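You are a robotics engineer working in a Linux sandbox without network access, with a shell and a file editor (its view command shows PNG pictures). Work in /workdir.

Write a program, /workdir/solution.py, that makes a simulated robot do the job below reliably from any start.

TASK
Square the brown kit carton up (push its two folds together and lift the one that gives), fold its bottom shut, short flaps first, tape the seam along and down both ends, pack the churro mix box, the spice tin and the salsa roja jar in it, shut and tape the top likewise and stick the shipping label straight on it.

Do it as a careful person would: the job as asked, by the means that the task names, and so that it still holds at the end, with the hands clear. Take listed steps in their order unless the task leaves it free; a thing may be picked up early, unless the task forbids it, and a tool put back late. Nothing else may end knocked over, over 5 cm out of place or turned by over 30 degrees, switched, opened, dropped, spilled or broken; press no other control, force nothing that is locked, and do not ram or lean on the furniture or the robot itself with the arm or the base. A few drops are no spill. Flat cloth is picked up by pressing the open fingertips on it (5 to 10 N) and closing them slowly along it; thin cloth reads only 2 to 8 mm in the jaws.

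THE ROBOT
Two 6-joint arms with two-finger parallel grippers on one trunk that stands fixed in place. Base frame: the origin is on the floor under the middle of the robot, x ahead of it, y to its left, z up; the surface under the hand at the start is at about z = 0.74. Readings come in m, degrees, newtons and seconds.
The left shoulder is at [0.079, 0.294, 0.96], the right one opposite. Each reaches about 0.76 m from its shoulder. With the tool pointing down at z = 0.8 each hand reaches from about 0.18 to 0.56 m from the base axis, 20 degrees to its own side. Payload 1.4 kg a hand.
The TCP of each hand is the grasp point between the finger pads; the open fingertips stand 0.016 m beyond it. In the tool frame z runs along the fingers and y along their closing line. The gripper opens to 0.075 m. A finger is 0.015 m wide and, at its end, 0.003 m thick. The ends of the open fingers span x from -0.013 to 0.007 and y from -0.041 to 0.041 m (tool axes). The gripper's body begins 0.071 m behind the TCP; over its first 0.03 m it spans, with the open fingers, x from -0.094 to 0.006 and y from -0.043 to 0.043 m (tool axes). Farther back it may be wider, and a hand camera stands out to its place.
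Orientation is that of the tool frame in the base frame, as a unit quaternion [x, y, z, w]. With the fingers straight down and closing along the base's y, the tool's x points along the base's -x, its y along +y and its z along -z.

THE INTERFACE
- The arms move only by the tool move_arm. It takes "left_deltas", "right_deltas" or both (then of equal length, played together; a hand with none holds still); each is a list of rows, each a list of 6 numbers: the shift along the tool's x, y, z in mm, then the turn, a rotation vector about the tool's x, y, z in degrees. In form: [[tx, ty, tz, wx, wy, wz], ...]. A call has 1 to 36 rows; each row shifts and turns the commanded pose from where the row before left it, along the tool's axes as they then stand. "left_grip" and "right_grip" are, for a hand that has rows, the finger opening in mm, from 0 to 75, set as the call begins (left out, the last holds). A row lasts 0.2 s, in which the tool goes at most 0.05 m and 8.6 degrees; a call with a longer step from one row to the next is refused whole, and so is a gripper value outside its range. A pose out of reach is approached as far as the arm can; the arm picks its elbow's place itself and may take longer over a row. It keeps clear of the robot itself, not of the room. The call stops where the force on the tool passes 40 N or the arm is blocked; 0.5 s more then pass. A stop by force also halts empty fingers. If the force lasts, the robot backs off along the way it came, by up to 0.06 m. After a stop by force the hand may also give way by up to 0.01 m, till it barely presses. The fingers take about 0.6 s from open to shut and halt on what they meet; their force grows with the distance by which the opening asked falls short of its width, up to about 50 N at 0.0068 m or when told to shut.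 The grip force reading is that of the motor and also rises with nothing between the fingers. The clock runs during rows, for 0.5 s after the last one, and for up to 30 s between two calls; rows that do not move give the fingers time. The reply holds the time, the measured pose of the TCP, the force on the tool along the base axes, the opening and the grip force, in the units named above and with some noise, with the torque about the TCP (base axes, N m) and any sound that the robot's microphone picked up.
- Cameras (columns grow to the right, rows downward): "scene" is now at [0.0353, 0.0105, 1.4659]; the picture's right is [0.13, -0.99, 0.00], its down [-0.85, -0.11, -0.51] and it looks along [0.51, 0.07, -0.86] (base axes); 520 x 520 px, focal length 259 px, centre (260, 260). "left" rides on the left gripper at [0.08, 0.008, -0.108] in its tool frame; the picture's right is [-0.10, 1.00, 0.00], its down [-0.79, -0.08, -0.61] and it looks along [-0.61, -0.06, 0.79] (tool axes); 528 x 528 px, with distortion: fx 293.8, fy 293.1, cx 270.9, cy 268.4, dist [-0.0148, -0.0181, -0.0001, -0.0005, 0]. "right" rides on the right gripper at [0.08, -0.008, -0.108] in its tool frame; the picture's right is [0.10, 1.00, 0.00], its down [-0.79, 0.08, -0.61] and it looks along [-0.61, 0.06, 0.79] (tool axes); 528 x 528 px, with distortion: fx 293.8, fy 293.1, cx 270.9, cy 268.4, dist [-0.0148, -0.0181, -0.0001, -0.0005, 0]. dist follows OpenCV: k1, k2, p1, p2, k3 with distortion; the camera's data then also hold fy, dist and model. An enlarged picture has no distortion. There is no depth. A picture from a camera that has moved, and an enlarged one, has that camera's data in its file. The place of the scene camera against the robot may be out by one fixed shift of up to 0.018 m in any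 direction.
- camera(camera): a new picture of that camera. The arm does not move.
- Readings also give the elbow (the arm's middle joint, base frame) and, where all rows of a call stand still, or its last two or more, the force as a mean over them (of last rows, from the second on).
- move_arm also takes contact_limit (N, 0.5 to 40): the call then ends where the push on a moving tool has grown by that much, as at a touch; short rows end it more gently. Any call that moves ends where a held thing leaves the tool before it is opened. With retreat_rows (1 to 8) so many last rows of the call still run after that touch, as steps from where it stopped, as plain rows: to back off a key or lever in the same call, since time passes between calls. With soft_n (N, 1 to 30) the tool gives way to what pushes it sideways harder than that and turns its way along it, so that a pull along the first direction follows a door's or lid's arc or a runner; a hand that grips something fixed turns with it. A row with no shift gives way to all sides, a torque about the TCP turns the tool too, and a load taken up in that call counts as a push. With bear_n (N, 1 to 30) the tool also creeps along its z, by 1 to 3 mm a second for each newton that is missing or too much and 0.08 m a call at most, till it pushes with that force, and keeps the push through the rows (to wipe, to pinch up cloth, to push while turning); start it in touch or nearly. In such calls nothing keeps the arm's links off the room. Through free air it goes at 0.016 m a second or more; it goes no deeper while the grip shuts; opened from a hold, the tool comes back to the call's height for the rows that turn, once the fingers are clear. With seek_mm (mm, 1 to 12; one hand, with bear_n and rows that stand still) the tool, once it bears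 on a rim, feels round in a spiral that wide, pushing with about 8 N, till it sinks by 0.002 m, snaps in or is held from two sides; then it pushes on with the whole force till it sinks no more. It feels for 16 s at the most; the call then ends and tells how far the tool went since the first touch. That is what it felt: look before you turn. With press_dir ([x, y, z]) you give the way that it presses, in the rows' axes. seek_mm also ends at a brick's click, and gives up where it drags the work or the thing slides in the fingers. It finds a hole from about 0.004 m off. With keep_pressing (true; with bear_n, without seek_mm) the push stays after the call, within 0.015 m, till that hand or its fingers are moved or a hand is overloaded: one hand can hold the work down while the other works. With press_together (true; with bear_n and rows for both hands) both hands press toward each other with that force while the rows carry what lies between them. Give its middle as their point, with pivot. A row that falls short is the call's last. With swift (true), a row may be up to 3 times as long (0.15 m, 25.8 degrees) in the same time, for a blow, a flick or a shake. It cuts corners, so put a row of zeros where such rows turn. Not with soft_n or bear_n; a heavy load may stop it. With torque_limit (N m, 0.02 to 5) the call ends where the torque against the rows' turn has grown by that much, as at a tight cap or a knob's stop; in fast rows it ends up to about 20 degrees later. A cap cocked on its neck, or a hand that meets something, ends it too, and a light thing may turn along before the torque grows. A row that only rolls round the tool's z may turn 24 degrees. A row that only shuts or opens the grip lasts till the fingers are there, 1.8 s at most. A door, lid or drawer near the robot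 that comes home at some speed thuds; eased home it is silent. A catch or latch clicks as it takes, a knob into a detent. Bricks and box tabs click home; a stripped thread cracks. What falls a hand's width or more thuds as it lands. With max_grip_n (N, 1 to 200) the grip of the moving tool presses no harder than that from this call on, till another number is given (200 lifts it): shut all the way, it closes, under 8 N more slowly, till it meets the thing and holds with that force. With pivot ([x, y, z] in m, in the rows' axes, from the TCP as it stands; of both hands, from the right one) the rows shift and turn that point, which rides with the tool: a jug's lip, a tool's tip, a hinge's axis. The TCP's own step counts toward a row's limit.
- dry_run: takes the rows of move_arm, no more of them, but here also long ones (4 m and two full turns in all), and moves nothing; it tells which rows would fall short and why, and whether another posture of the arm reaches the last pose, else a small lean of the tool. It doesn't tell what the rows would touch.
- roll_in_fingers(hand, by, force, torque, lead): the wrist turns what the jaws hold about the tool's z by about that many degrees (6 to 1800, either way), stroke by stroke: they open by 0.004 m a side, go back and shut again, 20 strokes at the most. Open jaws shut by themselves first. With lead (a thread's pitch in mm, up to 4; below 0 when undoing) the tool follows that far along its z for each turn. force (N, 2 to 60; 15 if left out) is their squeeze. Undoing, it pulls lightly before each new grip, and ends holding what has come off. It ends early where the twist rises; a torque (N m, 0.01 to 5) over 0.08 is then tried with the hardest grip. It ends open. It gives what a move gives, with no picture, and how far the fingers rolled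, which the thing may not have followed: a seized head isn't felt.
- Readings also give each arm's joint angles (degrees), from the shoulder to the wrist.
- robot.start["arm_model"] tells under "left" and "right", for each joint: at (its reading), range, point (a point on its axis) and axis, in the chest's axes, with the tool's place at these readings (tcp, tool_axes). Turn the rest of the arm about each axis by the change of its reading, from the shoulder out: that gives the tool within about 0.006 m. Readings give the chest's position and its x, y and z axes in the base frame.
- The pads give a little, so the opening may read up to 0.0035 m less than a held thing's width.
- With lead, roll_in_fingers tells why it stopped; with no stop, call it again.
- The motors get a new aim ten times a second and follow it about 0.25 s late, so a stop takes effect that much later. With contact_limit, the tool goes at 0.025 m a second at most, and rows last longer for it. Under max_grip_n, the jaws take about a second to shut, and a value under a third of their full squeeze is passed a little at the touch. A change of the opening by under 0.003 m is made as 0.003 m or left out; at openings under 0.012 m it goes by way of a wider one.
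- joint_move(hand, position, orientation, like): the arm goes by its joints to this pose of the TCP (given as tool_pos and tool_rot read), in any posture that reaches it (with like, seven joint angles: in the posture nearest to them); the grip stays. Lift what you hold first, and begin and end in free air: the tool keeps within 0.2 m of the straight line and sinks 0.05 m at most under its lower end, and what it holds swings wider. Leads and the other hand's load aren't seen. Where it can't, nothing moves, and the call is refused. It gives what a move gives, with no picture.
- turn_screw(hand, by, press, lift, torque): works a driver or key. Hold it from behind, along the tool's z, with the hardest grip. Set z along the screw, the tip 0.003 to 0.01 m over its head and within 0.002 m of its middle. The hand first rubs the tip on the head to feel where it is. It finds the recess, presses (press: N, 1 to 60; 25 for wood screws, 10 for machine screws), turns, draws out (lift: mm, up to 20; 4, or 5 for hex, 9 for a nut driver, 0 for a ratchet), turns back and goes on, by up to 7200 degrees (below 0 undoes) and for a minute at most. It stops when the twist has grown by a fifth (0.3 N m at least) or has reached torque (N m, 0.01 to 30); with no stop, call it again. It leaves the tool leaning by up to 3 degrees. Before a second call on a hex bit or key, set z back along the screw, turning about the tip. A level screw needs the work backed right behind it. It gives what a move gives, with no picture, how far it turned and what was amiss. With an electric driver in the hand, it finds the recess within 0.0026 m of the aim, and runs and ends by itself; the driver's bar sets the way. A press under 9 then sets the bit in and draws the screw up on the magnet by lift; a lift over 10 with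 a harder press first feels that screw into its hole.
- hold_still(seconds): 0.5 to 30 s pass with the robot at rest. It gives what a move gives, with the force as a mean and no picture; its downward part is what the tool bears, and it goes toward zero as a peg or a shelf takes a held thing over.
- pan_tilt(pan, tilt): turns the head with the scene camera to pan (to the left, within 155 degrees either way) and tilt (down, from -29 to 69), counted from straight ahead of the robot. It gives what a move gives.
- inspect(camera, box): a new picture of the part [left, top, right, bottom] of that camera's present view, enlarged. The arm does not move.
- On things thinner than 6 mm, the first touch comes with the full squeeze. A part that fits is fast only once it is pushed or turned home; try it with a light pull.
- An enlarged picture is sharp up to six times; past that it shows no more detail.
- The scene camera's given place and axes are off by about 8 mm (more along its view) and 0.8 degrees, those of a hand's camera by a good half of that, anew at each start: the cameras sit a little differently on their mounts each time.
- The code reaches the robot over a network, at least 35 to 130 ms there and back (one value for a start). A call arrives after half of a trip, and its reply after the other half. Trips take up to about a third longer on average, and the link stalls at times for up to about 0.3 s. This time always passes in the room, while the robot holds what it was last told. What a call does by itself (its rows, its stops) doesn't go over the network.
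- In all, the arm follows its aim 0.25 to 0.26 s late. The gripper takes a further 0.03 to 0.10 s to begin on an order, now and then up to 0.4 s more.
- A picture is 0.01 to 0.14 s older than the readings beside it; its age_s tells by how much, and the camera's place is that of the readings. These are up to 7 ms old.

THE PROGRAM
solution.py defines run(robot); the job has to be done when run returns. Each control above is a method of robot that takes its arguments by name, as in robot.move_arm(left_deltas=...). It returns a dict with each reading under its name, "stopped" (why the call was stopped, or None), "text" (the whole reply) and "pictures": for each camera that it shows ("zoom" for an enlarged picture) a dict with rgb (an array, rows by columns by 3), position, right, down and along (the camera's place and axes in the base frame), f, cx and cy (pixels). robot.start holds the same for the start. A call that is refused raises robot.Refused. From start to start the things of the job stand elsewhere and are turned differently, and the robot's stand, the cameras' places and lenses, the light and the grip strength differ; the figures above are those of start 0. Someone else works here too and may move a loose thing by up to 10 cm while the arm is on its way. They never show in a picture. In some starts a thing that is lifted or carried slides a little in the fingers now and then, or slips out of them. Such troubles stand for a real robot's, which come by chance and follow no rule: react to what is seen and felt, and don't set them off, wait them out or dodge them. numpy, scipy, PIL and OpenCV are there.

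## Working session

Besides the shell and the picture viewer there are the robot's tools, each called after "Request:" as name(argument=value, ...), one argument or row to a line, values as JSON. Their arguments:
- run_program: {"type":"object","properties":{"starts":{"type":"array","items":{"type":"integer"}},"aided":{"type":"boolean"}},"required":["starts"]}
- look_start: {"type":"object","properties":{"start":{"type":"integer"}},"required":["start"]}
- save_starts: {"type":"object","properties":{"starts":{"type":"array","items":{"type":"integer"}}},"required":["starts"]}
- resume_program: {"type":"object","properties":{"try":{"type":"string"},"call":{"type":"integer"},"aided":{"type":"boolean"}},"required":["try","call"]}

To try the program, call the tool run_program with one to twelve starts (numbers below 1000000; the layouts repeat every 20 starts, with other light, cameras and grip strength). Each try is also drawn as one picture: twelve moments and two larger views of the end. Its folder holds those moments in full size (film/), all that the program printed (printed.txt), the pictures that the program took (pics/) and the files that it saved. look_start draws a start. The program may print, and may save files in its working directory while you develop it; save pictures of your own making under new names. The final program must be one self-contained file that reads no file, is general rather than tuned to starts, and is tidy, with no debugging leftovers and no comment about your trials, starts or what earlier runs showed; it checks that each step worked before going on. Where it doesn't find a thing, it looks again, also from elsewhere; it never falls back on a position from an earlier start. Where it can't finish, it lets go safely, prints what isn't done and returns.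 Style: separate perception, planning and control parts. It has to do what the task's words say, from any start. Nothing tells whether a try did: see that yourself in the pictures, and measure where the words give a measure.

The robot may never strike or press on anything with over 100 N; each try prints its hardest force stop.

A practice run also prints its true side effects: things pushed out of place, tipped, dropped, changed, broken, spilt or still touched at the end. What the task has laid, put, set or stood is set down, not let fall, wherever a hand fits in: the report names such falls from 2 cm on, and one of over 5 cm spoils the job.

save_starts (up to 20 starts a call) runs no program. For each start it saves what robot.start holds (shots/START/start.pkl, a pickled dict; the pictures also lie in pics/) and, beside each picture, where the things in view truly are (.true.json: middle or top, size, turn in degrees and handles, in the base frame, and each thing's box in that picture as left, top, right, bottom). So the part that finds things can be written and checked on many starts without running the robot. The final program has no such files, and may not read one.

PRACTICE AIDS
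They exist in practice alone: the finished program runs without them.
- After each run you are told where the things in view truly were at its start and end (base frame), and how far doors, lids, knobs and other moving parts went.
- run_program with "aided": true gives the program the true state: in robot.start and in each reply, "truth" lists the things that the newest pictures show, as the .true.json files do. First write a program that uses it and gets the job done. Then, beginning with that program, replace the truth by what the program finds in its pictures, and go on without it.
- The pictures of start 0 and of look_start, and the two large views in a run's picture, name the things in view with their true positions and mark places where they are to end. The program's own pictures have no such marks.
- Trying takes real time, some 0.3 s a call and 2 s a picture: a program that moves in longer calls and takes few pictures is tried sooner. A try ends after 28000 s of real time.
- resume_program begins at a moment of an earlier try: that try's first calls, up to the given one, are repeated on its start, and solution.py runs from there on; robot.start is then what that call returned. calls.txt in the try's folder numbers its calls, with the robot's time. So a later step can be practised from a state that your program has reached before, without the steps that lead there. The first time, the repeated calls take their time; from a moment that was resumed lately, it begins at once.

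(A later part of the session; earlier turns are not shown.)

```bash
cd /workdir; ls; wc -l src/*.py; ls runs | tail -15
```

```text
build.sh
dd
dev
dry.py
lg
lib
m.png
m2.png
mk.sh
mont.py
pics
runs
shots
solution.py
src
start0
t0.py
tr
tt
   119 src/00_geometry.py
   134 src/10_arm.py
   122 src/20_things.py
   299 src/30_vision.py
   119 src/35_find.py
   114 src/40_calibration.py
   172 src/50_room.py
   128 src/52_handling.py
   445 src/54_carton.py
   125 src/56_packing.py
    85 src/58_places.py
   278 src/60_rig.py
   223 src/70_bench.py
   100 src/75_roller.py
   615 src/80_job.py
    16 src/90_run.py
  3094 total
052_start1
053_start1
054_start7
055_start0
055_start11
055_start12
055_start14
055_start15
055_start17
055_start18
055_start19
055_start2
055_start3
055_start4
055_start7
```

```bash
cd /workdir; cat src/80_job.py
```

```text
# ======================================================================================
# Control: the steps of the job
# ======================================================================================

def in_step(steps):
    """From a list of aims for both hands to a list for each hand."""
    return {hand: [step[hand] for step in steps] for hand in HANDS}


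def leaning_into(T, push, slack):
    """A fingertip that pushes sideways stays behind its reading by the slack of the wrist."""
    return shifted(T, slack * push * [1, 1, 0])


def effort(goals, start, turning=1 / 300):
    """A cost for carrying a thing from its start to each goal."""
    turns = wrap(np.degrees(np.arctan2(goals[:, 1, 0], goals[:, 0, 0])) - azimuth(start[:3, 0]))
    return 2 * np.linalg.norm(goals[:, :3, 3] - start[:3, 3], axis=1) + turning * np.abs(turns)


class Job(Bench):
    def __init__(self, robot):
        super().__init__(robot)
        self.places = None
        self.creased = False  # whether the upper short flaps stay level
        self.taped = 0  # how many parts of the tape's way are done
        self.labelled = False

    def fixtures(self):
        return self.room.without("carton", GUN, *GOODS)

    def weight(self):
        return CARTON_WEIGHT + sum(WEIGHTS[name] for name in self.packed)

    # ---- making room ----

    def parking(self, name, swept):
        """Places for one of the goods outside the swept part; best are those that will do until it is packed."""
        start, packing = self.poses[name], Carton(self.places.packing, ON_BOTTOM)
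        goals = free_places(name, start[:2, 3], self.table, self.room.without(name, "table"), swept)
        costs = effort(goals, start) - 4 * goals[:, 1, 3] + 2 * (self.places.late.room(name, goals) < .012)
        best = np.argsort(costs)[:400]
        goals, costs = goals[best], costs[best]
        if len(goals):
            solids = self.room.without(name, "carton") + sheets(packing.faces())
            picks = packing_picks(name, goals, *plan_packing_grasps(packing, name, []), solids).max((1, 2))
            costs = costs - np.clip(picks, -.5, 1.2)
        return goals, costs

    def clear(self, swept):
        """Moves the goods out of the swept part of the table, in whichever order works, and the gun if need be."""
        failure = None
        for name in 2 * sorted(set(GOODS) - set(self.packed), key=lambda name: -self.poses[name][1, 3]):
            if swept.room(name, self.poses[name]) < .004:
                try:
                    plan_transfer(name, self.poses[name], *self.parking(name, swept), self.room.without(name))
                except Failure as error:
                    failure = error
                    continue
                self.carry(name, lambda: self.parking(name, swept))
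        if any(swept.room(name, self.poses[name]) < -.012 for name in set(GOODS) - set(self.packed)):
            raise failure or Failure("the goods are in the way")
        if swept.hits(GUN, self.poses[GUN]):
            self.move_gun(swept)

    def handiness(self, poses):
        """The merit of taking the gun with the grasp for taping, at each of these poses."""
        solids = self.room.without(GUN, "carton") + sheets(Carton(self.places.taping, ON_FLAPS).faces())
        return handling(RIGHT, poses, TAPING_GRASP[None], solids)[:, 0]

    def move_gun(self, swept):
        """Lays the gun clear of the swept part, and handy for taping if it can."""
        def choose():
            goals = free_places(GUN, self.poses[GUN][:2, 3], self.table, self.room.without(GUN, "table"), swept, .35)
            handy, room = self.handiness(goals), self.places.late.room(GUN, goals)
            return goals, effort(goals, self.poses[GUN]) + 1.5 * (handy < .4) - np.clip(handy, -2, .8) / 2 - 15 * np.minimum(room, .02)

        self.carry(GUN, choose, [RIGHT])

    def stage_gun(self):
        for _ in range(2):
            if self.handiness(self.poses[GUN][None])[0] < .15:
                self.move_gun(Swept(cartons=[self.carton, Carton(self.places.taping, ON_FLAPS)]))

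    def return_gun(self):
        """Lays the gun where it was taken from, by way of another place if no one grasp suits both."""
        def choose():
            shifts = np.array(list(itertools.product((-.012, 0, .012), (-.012, 0, .012), (-6, 0, 6))))
            goals = [resting(GUN, *(place_of(home) + shift)) for shift in shifts]
            stops = free_places(GUN, home[:2, 3], self.table, self.room.without(GUN, "table"), Swept(), .15)
            return np.array([*goals, *stops]), np.r_[np.abs(shifts) @ [15, 15, .03], 4 + 5 * effort(stops, home)]

        home = self.homes.get(GUN)
        for _ in range(4):
            if home is None or all(gap(self.poses[GUN] @ pose(point), home @ pose(point))[0] < .03 for point in (0 * X, ROLL)):
                return
            self.carry(GUN, choose, [RIGHT])
        raise Failure("the tape gun is not back in its place")

    # ---- squaring ----

    def slide_flat(self, goal):
        """Draws the flat carton to the goal under the fingertips."""
        rig = self.rig
        strokes, width = planned(*plan_sliding(self.carton, goal, self.table, self.room.without("carton")), "reach the flat carton")
        self.rest(*set(HANDS) - set(strokes))
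        rig.travel({hand: shifted(poses[0], .03 * Z) for hand, poses in strokes.items()}, dict.fromkeys(strokes, width))
        self.expect_carton()
        for hand, poses in strokes.items():
            force = 5 * (.4 * unit(poses[-1][:3, 3] - poses[0][:3, 3]) - Z)
            strokes[hand] = [poses[0], Aim(poses[0], -5 * Z), *(Aim(T, force) for T in poses[1:]), poses[-1], shifted(poses[-1], .03 * Z)]
        rig.stroke(strokes, speed=.08)
        self.note_carton(goal)
        self.rest(*strokes)
        self.see_carton()

    def square_up(self):
        """Makes room, brings the flat carton within reach of both hands and squares it."""
        if self.carton.corner > 76:
            return
        if self.places is None or self.carton.corner < 12 and self.carton.off(self.places.flat) > .03 < self.carton.off(self.places.squaring):
            self.places = Places(self.carton.but(corner=FLAT), self.table, self.fixtures(), self.room.solids[GUN])
        places = self.places
        self.clear(places.early)
        for slides in range(4):
            (styles, score), = plan_squaring([self.carton.place], self.table, self.room.without("carton"))
            near = self.carton.off(places.squaring) < .025 + .01 * slides and abs(self.carton.place[2] - places.squaring[2]) < 4 + 2 * slides
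            if score > places.squaring_score - .4 * (1 + slides) and near or self.carton.corner > 12 and score > 0:
                return self.square(styles)
            self.slide_flat(Carton(places.squaring, corner=FLAT))
        raise Failure("the flat carton does not come to its place")

    def break_open(self, styles):
        """Feels for the table beside both folds, pushes the carton against the left fingertip and lifts the right fold."""
        rig, carton = self.rig, self.carton
        floors = dict.fromkeys(HANDS, 0.)

        def on_floor(*steps):
            return in_step([{hand: Aim(shifted(aim.T, floors[hand] * Z), aim.force, aim.at) for hand, aim in step.items()} for step in steps])

        rig.travel({hand: aim.T for hand, aim in skidding(carton, styles, .014, .04).items()}, {LEFT: 0, RIGHT: SKID})
        self.expect_carton()
        for _ in range(2):
            rig.stroke(on_floor(skidding(carton, styles, .014, 0, 0, 2.5)), speed=.08)
            floors = {hand: np.clip(floors[hand] - rig.lag(hand)[2], -.012, .012) for hand in HANDS}
        along = carton.ground[:3, 0]
        carton = carton.but(place=carton.place - (.014 + rig.lag(LEFT) @ along) * along)
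        self.note_carton(carton)
        steps = [skidding(carton, styles, 0, 0, push, 2.5) for push in (0, 5, 8, 13)]
        for step, up, push in zip(steps[2:], (.04, .05), (8, 13)):
            step[RIGHT] = fold_aim(carton, RIGHT, styles[RIGHT], .257, up, (-push, 0))
        rig.stroke(on_floor(*steps), speed=.04)

    def square(self, styles):
        """Raises the right fold and bends the corners past square until they stay so."""
        rig = self.rig
        if self.carton.corner < 12:
            self.break_open(styles)
            carton = self.carton
        else:
            carton = self.carton
            rig.travel({hand: aim.T for hand, aim in raising(carton, styles, carton.corner, 0, .02).items()}, {LEFT: 0, RIGHT: SKID})
            rig.stroke(in_step([raising(carton, styles, carton.corner, 0)]), speed=.06)
        rig.stroke(in_step([raising(carton, styles, max(corner, carton.corner), push) for corner, push in ((35, 13), (50, 9))]), speed=.06)
        if np.linalg.norm(np.subtract(*(apply(rig.tool(hand), FOLD_TIPS[hand]) for hand in HANDS))) > .35:
            raise Failure("the carton did not open")
        rig.stroke(in_step([raising(carton, styles, *step) for step in ((70, 5), (90, 3), (112, 3), (133, 3.5))]), speed=.08)
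        rig.pause(5)
        steps = [raising(carton, styles, corner, 0, .018) for corner in (115, 95, 70)]
        self.note_carton(Carton(carton.place))
        rig.stroke(in_step(steps + [{hand: backed(aim.T, .04) for hand, aim in steps[-1].items()}]), speed=.15)
        self.see_carton(*self.other_states())
        if self.carton.corner <= 76:
            raise Failure("the carton does not stay square")

    # ---- turning ----

    def turn(self, goal, angle):
        """Takes the carton by its ends, rolls it about its length and sets it down at the goal."""
        rig, start = self.rig, self.carton
        poses, lengthwise, width = planned(*plan_turning(start, goal, angle, self.room.without("carton")), "turn the carton")
        squeeze = SQUEEZE + len(self.packed)

        def aims(k, off=0., push=0., lift=0.):
            return {hand: Aim(shifted(poses[hand][k], -SIDE[hand] * off * lengthwise[k]), SIDE[hand] * push * lengthwise[k] + lift * Z)
                    for hand in HANDS}

        rig.travel({hand: aim.T for hand, aim in aims(0, .025).items()}, {LEFT: width, RIGHT: 0})
        self.expect_carton()
        rig.stroke(in_step([aims(0), aims(0, 0, squeeze)]), speed=.06)
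        if abs((rig.lag(LEFT) - rig.lag(RIGHT)) @ lengthwise[0]) > .022:
            raise Failure("the hands did not meet the carton's ends")
        rig.stroke(in_step([aims(k, 0, squeeze, self.weight() / 2) for k in range(1, len(lengthwise) - 1)] + [aims(-1, 0, squeeze)]), speed=.1)
        self.note_carton(goal)
        rig.stroke(in_step([aims(-1), aims(-1, .03)]), speed=.08)
        if not self.see_carton(*[start.but(place=goal.place)] * bool(angle)) or self.carton.stance != goal.stance:
            raise Failure("the carton did not turn")

    def grip_flap(self, hand, T):
        self.rig.stroke({hand: [T]})
        self.rig.grip({hand: 0}, max_grip_n=200)
        if not .0012 < self.rig.widths[hand] < .008:
            raise Failure("the jaws missed a flap")

    def lead(self, goal, plan, force):
        """Takes the carton by a flap and leads it to the goal, with a force for its weight or friction."""
        rig, start = self.rig, self.carton
        hand, (*poses, entry, exit) = planned(*plan, "take the carton by a flap")
        self.rest(OTHER[hand])
        rig.travel({hand: entry}, {hand: LEADING_GAP})
        self.expect_carton()
        self.grip_flap(hand, poses[0])
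        rig.stroke({hand: [*(Aim(T, force) for T in poses[1:-1]), poses[-1]]}, speed=.1)
        self.note_carton(goal)
        rig.grip({hand: LEADING_GAP})
        rig.stroke({hand: [exit]}, speed=.2)
        if not self.see_carton(*[start.but(place=goal.place)] * (start.stance != goal.stance)) or self.carton.stance != goal.stance:
            raise Failure("the carton did not follow the hand")

    def shift(self, place, within=.02):
        """Slides the carton to a place, by a flap or else between both hands."""
        for tries in range(3):
            if self.carton.off(place) > within + .008 * tries:
                goal = self.carton.but(place=place)
                plan = plan_leading(self.carton, goal, self.room.without("carton"))
                if plan[1] > -9 or self.carton.loose and self.carton.short.min() < 80:
                    self.lead(goal, plan, self.weight() / 2 * unit(goal.T[:3, 3] - self.carton.T[:3, 3]))
                else:
                    self.turn(goal, 0)

    def roll_up(self, handy):
        """Stands the lying carton on its far end, after sliding it to the handy place or near it if need be."""
        solids = self.room.without("carton")

        def score(place):
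            goal = self.carton.but(place=place)
            leading = plan_leading(self.carton, goal, solids)[1] + .5 if goal.loose else 1
            return min(self.places.upright(goal, solids)[1], leading, 100 * clearance(surface_points(goal.faces()), .005, solids[1:]))

        if self.places.upright(self.carton, solids)[1] < -.3:
            self.shift(max(handy + np.array([(0, 0, 0), (.02, -.04, -5), (.04, -.08, -5), (.04, 0, 0)]), key=score), .012)
        goal = self.places.upright(self.carton, solids)[0]
        self.lead(goal, plan_standing(self.carton, goal, solids), self.weight() * Z)

    def stand_up(self):
        """Stands the squared carton bottom up."""
        if self.carton.stance == LYING:
            self.square_up()
            self.roll_up(self.places.squaring + DRIFT)

    def turn_over(self):
        """Stands the carton on its taped bottom, in two quarter turns."""
        lying = Carton(self.places.turning, short=90, long=90)
        if self.carton.stance == ON_FLAPS:
            self.clear(self.places.turning_over_sweep(self.fixtures(), self.room.solids[GUN]))
            if plan_turning(self.carton, lying, -90, self.room.without("carton"))[1] < .1:
                self.shift(lying.place, .012)
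            self.turn(lying, -90)
        if self.carton.stance == LYING:
            self.roll_up(lying.place)

    # ---- folding and taping ----

    def fold(self, hand, poses, pushes, backing):
        """Folds a long flap step by step as it gives. The other hand may back the carton, and then feels how far it sways."""
        rig, other, across = self.rig, OTHER[hand], self.carton.lid[:3, 1]
        flap = np.equal(LONG, "back" if hand == LEFT else "front")
        bent = self.carton.long[flap][0]
        k, least = 1 + sum(angle < bent - 5 for angle, _ in PLOUGHING[1:]), 6 if bent < 5 else 2.5
        rig.stroke({hand: poses[:k], **({other: [backing]} if backing else {})})
        origin, sway, force = rig.lag(other), np.zeros(3), (least + .5) * pushes[k]
        for _ in range(len(poses) + 7):
            paths = {hand: [Aim(shifted(leaning_into(poses[k], pushes[k], .007), sway), force)]}
            if backing:
                paths[other] = [Aim(backing.T, backing.force - np.clip(force @ across, -BACKING, BACKING) * across)]
            self.note_carton(self.carton.but(long=np.maximum(self.carton.long, flap * SPRUNG * PLOUGHING[k][0] / 90)))
< truncated lines 279-315 >
...       self.note_carton(self.carton.but(short=60))
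        forces = np.full(2, 4.5)
        for k in (3, 4, 5, 6, 6):
            rig.stroke({hand: [Aim(leaning_into(poses[hand][k], pushes[hand][k], .018), force * pushes[hand][k])]
                        for hand, force in zip(HANDS, forces)}, speed=.1)
            forces = np.clip(forces + [rig.force_for(hand, rig.lag(hand)) @ pushes[hand][k] for hand in HANDS], 3, 8)
            forces = np.clip(forces, forces.mean() - .6, forces.mean() + .6)
        bent = all(rig.lag(hand) @ pushes[hand][6] < .014 for hand in HANDS)
        rig.pause(8)
        rig.stroke({hand: [*poses[hand][[5, 4, 3, 2, 1]], shifted(poses[hand][1], .04 * Z)] for hand in HANDS}, speed=.15)
        if not bent:
            raise Failure("the short flaps do not give")
        self.note_carton(self.carton.but(short=90))
        self.see_carton()

    def fold_short_flaps(self):
        def score(place):
            carton, solids = self.carton.but(place=place), self.room.without("carton")
            return min([plan_overbending(carton, solids)[1]] + [plan_creasing(carton, wall, solids)[1] for wall in uncreased])

        while not self.creased:
            uncreased = [wall for wall, angle in zip(SHORT, self.carton.short) if angle < 15]
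            if self.carton.short.min() > 80 and score(self.carton.place) <= -9:
                return
            if score(self.carton.place) < -.3:
                self.shift(max(self.places.folding, key=score))
            if uncreased:
                self.crease(uncreased[0])
            else:
                self.overbend_short_flaps()
                self.creased = True

    def shut_long_flaps(self):
        """Folds the far long flap and pins it, then folds the near one; the left hand stays on both."""
        rig, across = self.rig, self.carton.lid[:3, 1]
        grip, poses, pushes, spreading = planned(*plan_long_flaps(self.carton, self.room.without("carton")), "shut the long flaps")
        *far, above = poses[RIGHT]
        if self.carton.long[1] > 15:
            grip = shifted(grip, .045 * Z)
        rig.travel({LEFT: shifted(grip, .055 * Z), RIGHT: above}, {LEFT: GRIPPING_GAP, RIGHT: 0})
        self.expect_carton()
        rig.stroke({LEFT: [grip]})
        origin = rig.lag(LEFT)
        rig.grip({LEFT: .001}, max_grip_n=200)
        gripped = rig.widths[LEFT] > .0015
        self.fold(RIGHT, far, pushes[RIGHT], Aim(grip, -4 * Z) if gripped else None)
        pin = Aim(rig.aims[RIGHT].T, -PINNING * Z)
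        rig.stroke({LEFT: [grip], RIGHT: [pin]})
        drift = gripped * (origin - rig.lag(LEFT)) @ across * across
        self.note_carton(self.carton.but(place=self.carton.place + drift))
        if not gripped:
            place = self.carton.place
            self.see_carton()
            drift = (self.carton.place - place) * [1, 1, 0]
            rig.travel({LEFT: shifted(grip, drift)})
        *near, above = [shifted(T, drift) for T in poses[LEFT]]
        rig.grip({LEFT: .03})
        rig.stroke({LEFT: [shifted(grip, .055 * Z + drift)]}, speed=.15)
        rig.stroke({LEFT: [shifted(above, .03 * Z), above]}, speed=.2, turning=40, openings={LEFT: 0})
        drift = drift + self.fold(LEFT, near, pushes[LEFT], pin)
        spreading = [Aim(shifted(T, drift), -force * Z) for T, force in zip(spreading, SPREADING)]
        rig.stroke({LEFT: spreading[:2], RIGHT: [pin]})
        rig.stroke({LEFT: spreading[2:]}, openings={LEFT: HOLDING_GAP})
        rig.lift_off(RIGHT)
        if abs(rig.lag(LEFT)[2]) > .012 or abs(rig.lag(LEFT) @ across) > .022:
            raise Failure("the long flaps do not lie flat")
        self.note_carton(self.carton.but(short=90, long=90))

    def take_gun(self):
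        for _ in range(3):
            self.stage_gun()
            try:
                if self.take(RIGHT, GUN, TAPING_GRASP):
                    return
            except Stopped:
                if self.rig.loads[RIGHT]:
                    raise
                self.rig.stroke({RIGHT: [backed(self.rig.tool(RIGHT), APPROACH)]}, openings={RIGHT: OPEN}, max_grip_n=200)
                self.find(GUN)
        raise Failure("the tape gun could not be picked up")

    def measure_for_taping(self):
        """Measures the carton with the camera of the hand that is to guide the gun."""
        seen = self.see_carton()
        carton, fit = self.sight_carton(self.carton, hand=RIGHT)
        if fit > SURE:
            self.note_carton(carton)
        elif not seen:
            raise Failure("the carton is not to be seen")

    def lay(self, roller, part):
        """Rolls one part of the tape on; a part that was done before makes no sound."""
        roller.roll(TAPE_WAY[part], part < self.taped)
        self.taped = max(self.taped, part + 1)
        self.note_carton(roller.carton)

    def tape(self):
        """Runs one strip up the right wall, along the seam and down the left wall, and cuts it."""
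        rig, roller = self.rig, Roller(self.rig, self.carton)
        if self.taped < 2:
            roller.come(*TAPE_WAY[0][0])
            roller.land(*TAPE_WAY[0][0])
            self.lay(roller, 0)
            roller.glide(TAPE_WAY[0][-1], (-END - BEND, 110, .01), (-END - BEND / 2, 106, .014), (*TAPE_WAY[1][0], .012))
            roller.land(*TAPE_WAY[1][0])
            self.lay(roller, 1)
            self.lift_left()
        else:
            roller.come(*TAPE_WAY[2][0])
            roller.land(*TAPE_WAY[2][0])
        self.lay(roller, 2)
        roller.glide(TAPE_WAY[2][-1], (END, LAST_WALL, .012), (END + BEND / 2, LAST_WALL, .02), (END + BEND, LAST_WALL, .022))
        hold = planned(*plan_taping(self.carton, self.room.without("carton")), "hold the carton against the roller")
        rig.travel({LEFT: shifted(hold, .03 * Z)}, {LEFT: 0})
        rig.stroke({LEFT: [hold, Aim(hold, -HOLDING * Z)]})
        roller.glide((END + BEND, LAST_WALL, .03), (BRINK, LAST_WALL, .025), (BRINK, LAST_WALL, .006))
        roller.land(*TAPE_WAY[3][0])
        self.lay(roller, 3)
        roller.glide(TAPE_WAY[3][-1], (TAIL + .01, LAST_WALL, .008))
        self.lift_left()
        roller.glide(*CUTTING)

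    def lift_left(self):
        self.rig.lift_off(LEFT)
        self.rest(LEFT)

    def seal(self):
        """Folds the upper end shut, short flaps first, and tapes it."""
        if self.taped < len(TAPE_WAY):
            self.stage_gun()
            self.fold_short_flaps()
            if self.carton.off(self.places.taping) > .035 or tapability(self.carton, self.room.without("carton")) < 0:
                self.shift(self.places.taping, .012)
            if self.taped < 2:
                self.shut_long_flaps()
            self.measure_for_taping()
            self.take_gun()
            self.tape()
            self.put(RIGHT, self.poses[GUN])
        self.see_carton(self.carton.but(long=SPRUNG))
        self.taped = 0
        if self.carton.long.min() < 80:
            raise Failure("the tape does not hold the flaps")
        self.creased = False

    # ---- packing and labelling ----

    def pick_for_packing(self, name, beside):
        """Picks one of the goods up with a grasp that leaves room in the carton, after laying it handier if need be."""
        grips, rooms = plan_packing_grasps(self.carton, name, beside)

        def handier():
            goals = free_places(name, self.poses[name][:2, 3], self.table, self.room.without(name, "table"), Swept(cartons=[self.carton]))
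            goals = goals[np.argsort(effort(goals, self.poses[name]) - 4 * goals[:, 1, 3])[:600]]
            picks = packing_picks(name, goals, grips, rooms, self.room.without(name)).max((1, 2))
            return goals[picks > -9], effort(goals[picks > -9], self.poses[name]) - picks[picks > -9]

        for _ in range(4):
            scores = packing_picks(name, self.poses[name][None], grips, rooms, self.room.without(name))[0]
            side, k = np.unravel_index(scores.argmax(), scores.shape)
            if scores.max() <= -9:
                self.carry(name, handier)
            elif self.take(LEFT, name, symmetries(name)[side] @ grips[k]):
                self.rig.loads[LEFT].T = self.rig.loads[LEFT].T @ symmetries(name)[side]
                return grips[k]
        raise Failure(f"the {name} could not be picked up")

    def pack(self, name):
        """Sets one of the goods down on the carton's floor."""
        rig = self.rig
        if name in self.packed:
            return
        if self.carton.off(self.places.packing) > .05 or roominess(self.carton) < roominess(self.carton.but(place=self.places.packing)) - .002:
            self.shift(self.places.packing, .012)
        self.rest(RIGHT)
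        beside = [s for other, T in self.packed.items() for s in thing_solids(other, self.carton.ground @ T)]
        grip = self.pick_for_packing(name, beside)
        self.see_carton()
        way = plan_packing_way(self.carton, name, grip, beside)
        rig.travel({LEFT: way[-1]})
        self.expect_carton()
        for level, legs in ((5, way[5:4:-1]), (2, way[4:1:-1]), (0, way[1::-1])):
            rig.stroke({LEFT: legs}, speed=.09)
            if level == 2:
                rig.settle(LEFT)
            if rig.lag(LEFT)[2] < -.018:
                rig.stroke({LEFT: way[level + 1:]})
                raise Failure(f"the {name} does not go down into the carton")
        if not rig.holds(LEFT):
            raise Failure(f"the {name} has slipped out of the fingers")
        self.packed[name] = resting_in(name, inv(self.carton.ground) @ rig.tool(LEFT) @ rig.loads[LEFT].T)
        rig.loads[LEFT] = None
        rig.grip({LEFT: gripped_width(name) + .012}, max_grip_n=200)
        rig.stroke({LEFT: way[1:]}, speed=.15)

    def label_on_feeder(self):
        return self.confirm(LABEL, [self.rig.view("scene", apply(self.poses[LABEL], CORNERS * .11))], self.poses[LABEL])

    def label_on_carton(self):
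        """The label's place on the carton's top, if it is there."""
        lid = self.carton.lid @ pose(BOARD * Z)
        for hand in (None, RIGHT):
            view = self.look_from(hand, lid[:3, 3]) if hand else self.rig.view("scene", apply(lid, CORNERS * [.16, .12, .02]))
            place, fit = fit_thing([view], LABEL, self.carton.place - [0, 0, 90], (.05, .05, 15), lid[2, 3] - SHAPES[LABEL][1])
            if fit > LIKELY:
                return place_of(inv(self.carton.ground) @ planar(*place, TABLE))

    def lay_label(self):
        """Takes the label by its overhang, lays it along the seam and presses it on."""
        rig = self.rig

        def plan(carton):
            return plan_label(self.poses[LABEL], carton, self.room.without(LABEL, "carton"))

        if plan(self.carton)[1] < .35:
            self.shift(max(self.places.labelling, key=lambda place: plan(self.carton.but(place=place))[1]))
        self.rest(*HANDS)
        if not self.label_on_feeder():
            self.find(LABEL)
        pinch, held, spot, laying, taps = planned(*plan(self.carton), "stick the label on")
        pinch = self.poses[LABEL] @ pinch
        rig.travel({LEFT: backed(pinch, .045)}, {LEFT: PINCH_GAP})
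        rig.settle(LEFT)
        rig.stroke({LEFT: [pinch]}, speed=.08)
        rig.grip({LEFT: 0}, wait=.6)
        del self.room.solids[LABEL]
        rig.stroke({LEFT: [shifted(pinch, .015 * Z), shifted(pinch, .07 * Z)]}, speed=.06)
        rig.loads[LEFT] = Load(LABEL, held)
        rig.travel({LEFT: laying[0]})
        if self.label_on_feeder():
            rig.loads[LEFT] = None
            raise Failure("the fingers missed the label")
        self.expect_carton()
        rig.stroke({LEFT: laying[1:]}, speed=.05)
        rig.loads[LEFT], self.labelled = None, True
        rig.travel({RIGHT: shifted(taps[0], .03 * Z)}, {RIGHT: .04})
        rig.stroke({RIGHT: [taps[0], Aim(taps[0], -TAPPING * Z)]}, speed=.08)
        rig.grip({LEFT: .008})
        away = shifted(laying[-1], -.03 * spot[:3, 1])
        rig.stroke({LEFT: [away, shifted(away, .04 * Z)]}, speed=.05)
        self.rest(LEFT)
        for width in (.056, .016):
            rig.stroke({RIGHT: [rig.aims[RIGHT].T, shifted(rig.aims[RIGHT].T, .012 * Z)]})
            rig.grip({RIGHT: width})
            rig.stroke({RIGHT: [aim for T in taps for aim in (shifted(T, .01 * Z), T, Aim(T, -TAPPING * Z), Aim(T, -TAPPING * Z), T, shifted(T, .01 * Z))]})
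            taps = taps[::-1]
        rig.stroke({RIGHT: [shifted(taps[0], .05 * Z)]})

    def stick_label(self):
        if not self.labelled:
            self.lay_label()
        self.rest(*HANDS)
        self.see_carton()
        place = self.label_on_carton()
        if place is None:
            raise Failure("the label is not to be seen on the carton")
        if abs(wrap(place[2] + 90, 180)) > 10:
            print("The label has come to lie askew.")

    # ---- the whole job ----

    def other_states(self):
        """What else the carton may look like after a step that went amiss."""
        carton = self.carton
        if carton.stance == LYING and carton.loose:
            return [carton.but(corner=corner) for corner in (FLAT, 25, 45, 65, 90)] + [Carton(carton.place, ON_FLAPS)]
        if carton.stance == LYING:
            return [Carton(carton.place, ON_BOTTOM), Carton(carton.place, ON_FLAPS, short=90, long=90)]
        states = [carton.but(long=SPRUNG if carton.long.min() > 80 else 90)] * bool(self.taped)
        if carton.loose:
            return states + [Carton(carton.place, corner=corner) for corner in (60, 90) if carton.short.max() < 20]
        return states + [Carton(carton.place, short=90, long=90)] * (not self.packed)

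    def recover(self):
        if self.creased and self.taped < 2:
            self.note_carton(self.carton.but(long=np.minimum(self.carton.long, SPRUNG)))
        self.let_go()
        if self.places:
            self.see_carton(*self.other_states())
            if self.carton.long.min() < 80:
                self.taped = min(self.taped, 1)
        for name in sorted(self.lost):
            self.find(name)

    def attempt(self, step, *arguments):
        """Does a step, with a fresh look and a new beginning where it fails."""
        for left in (3, 2, 1, 0):
            try:
                if left < 3:
                    self.recover()
                return step(*arguments)
            except Failure:
                if not left:
                    raise

    def steps(self):
        return [("finding the things", self.survey), ("squaring the carton", self.square_up),
                ("standing it bottom up", self.stand_up), ("shutting and taping its bottom", self.seal),
                ("turning it over", self.turn_over), *((f"packing the {name}", self.pack, name) for name in GOODS),
                ("shutting and taping its top", self.seal), ("sticking the label on", self.stick_label),
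                ("putting the tape gun back", self.return_gun)]
```

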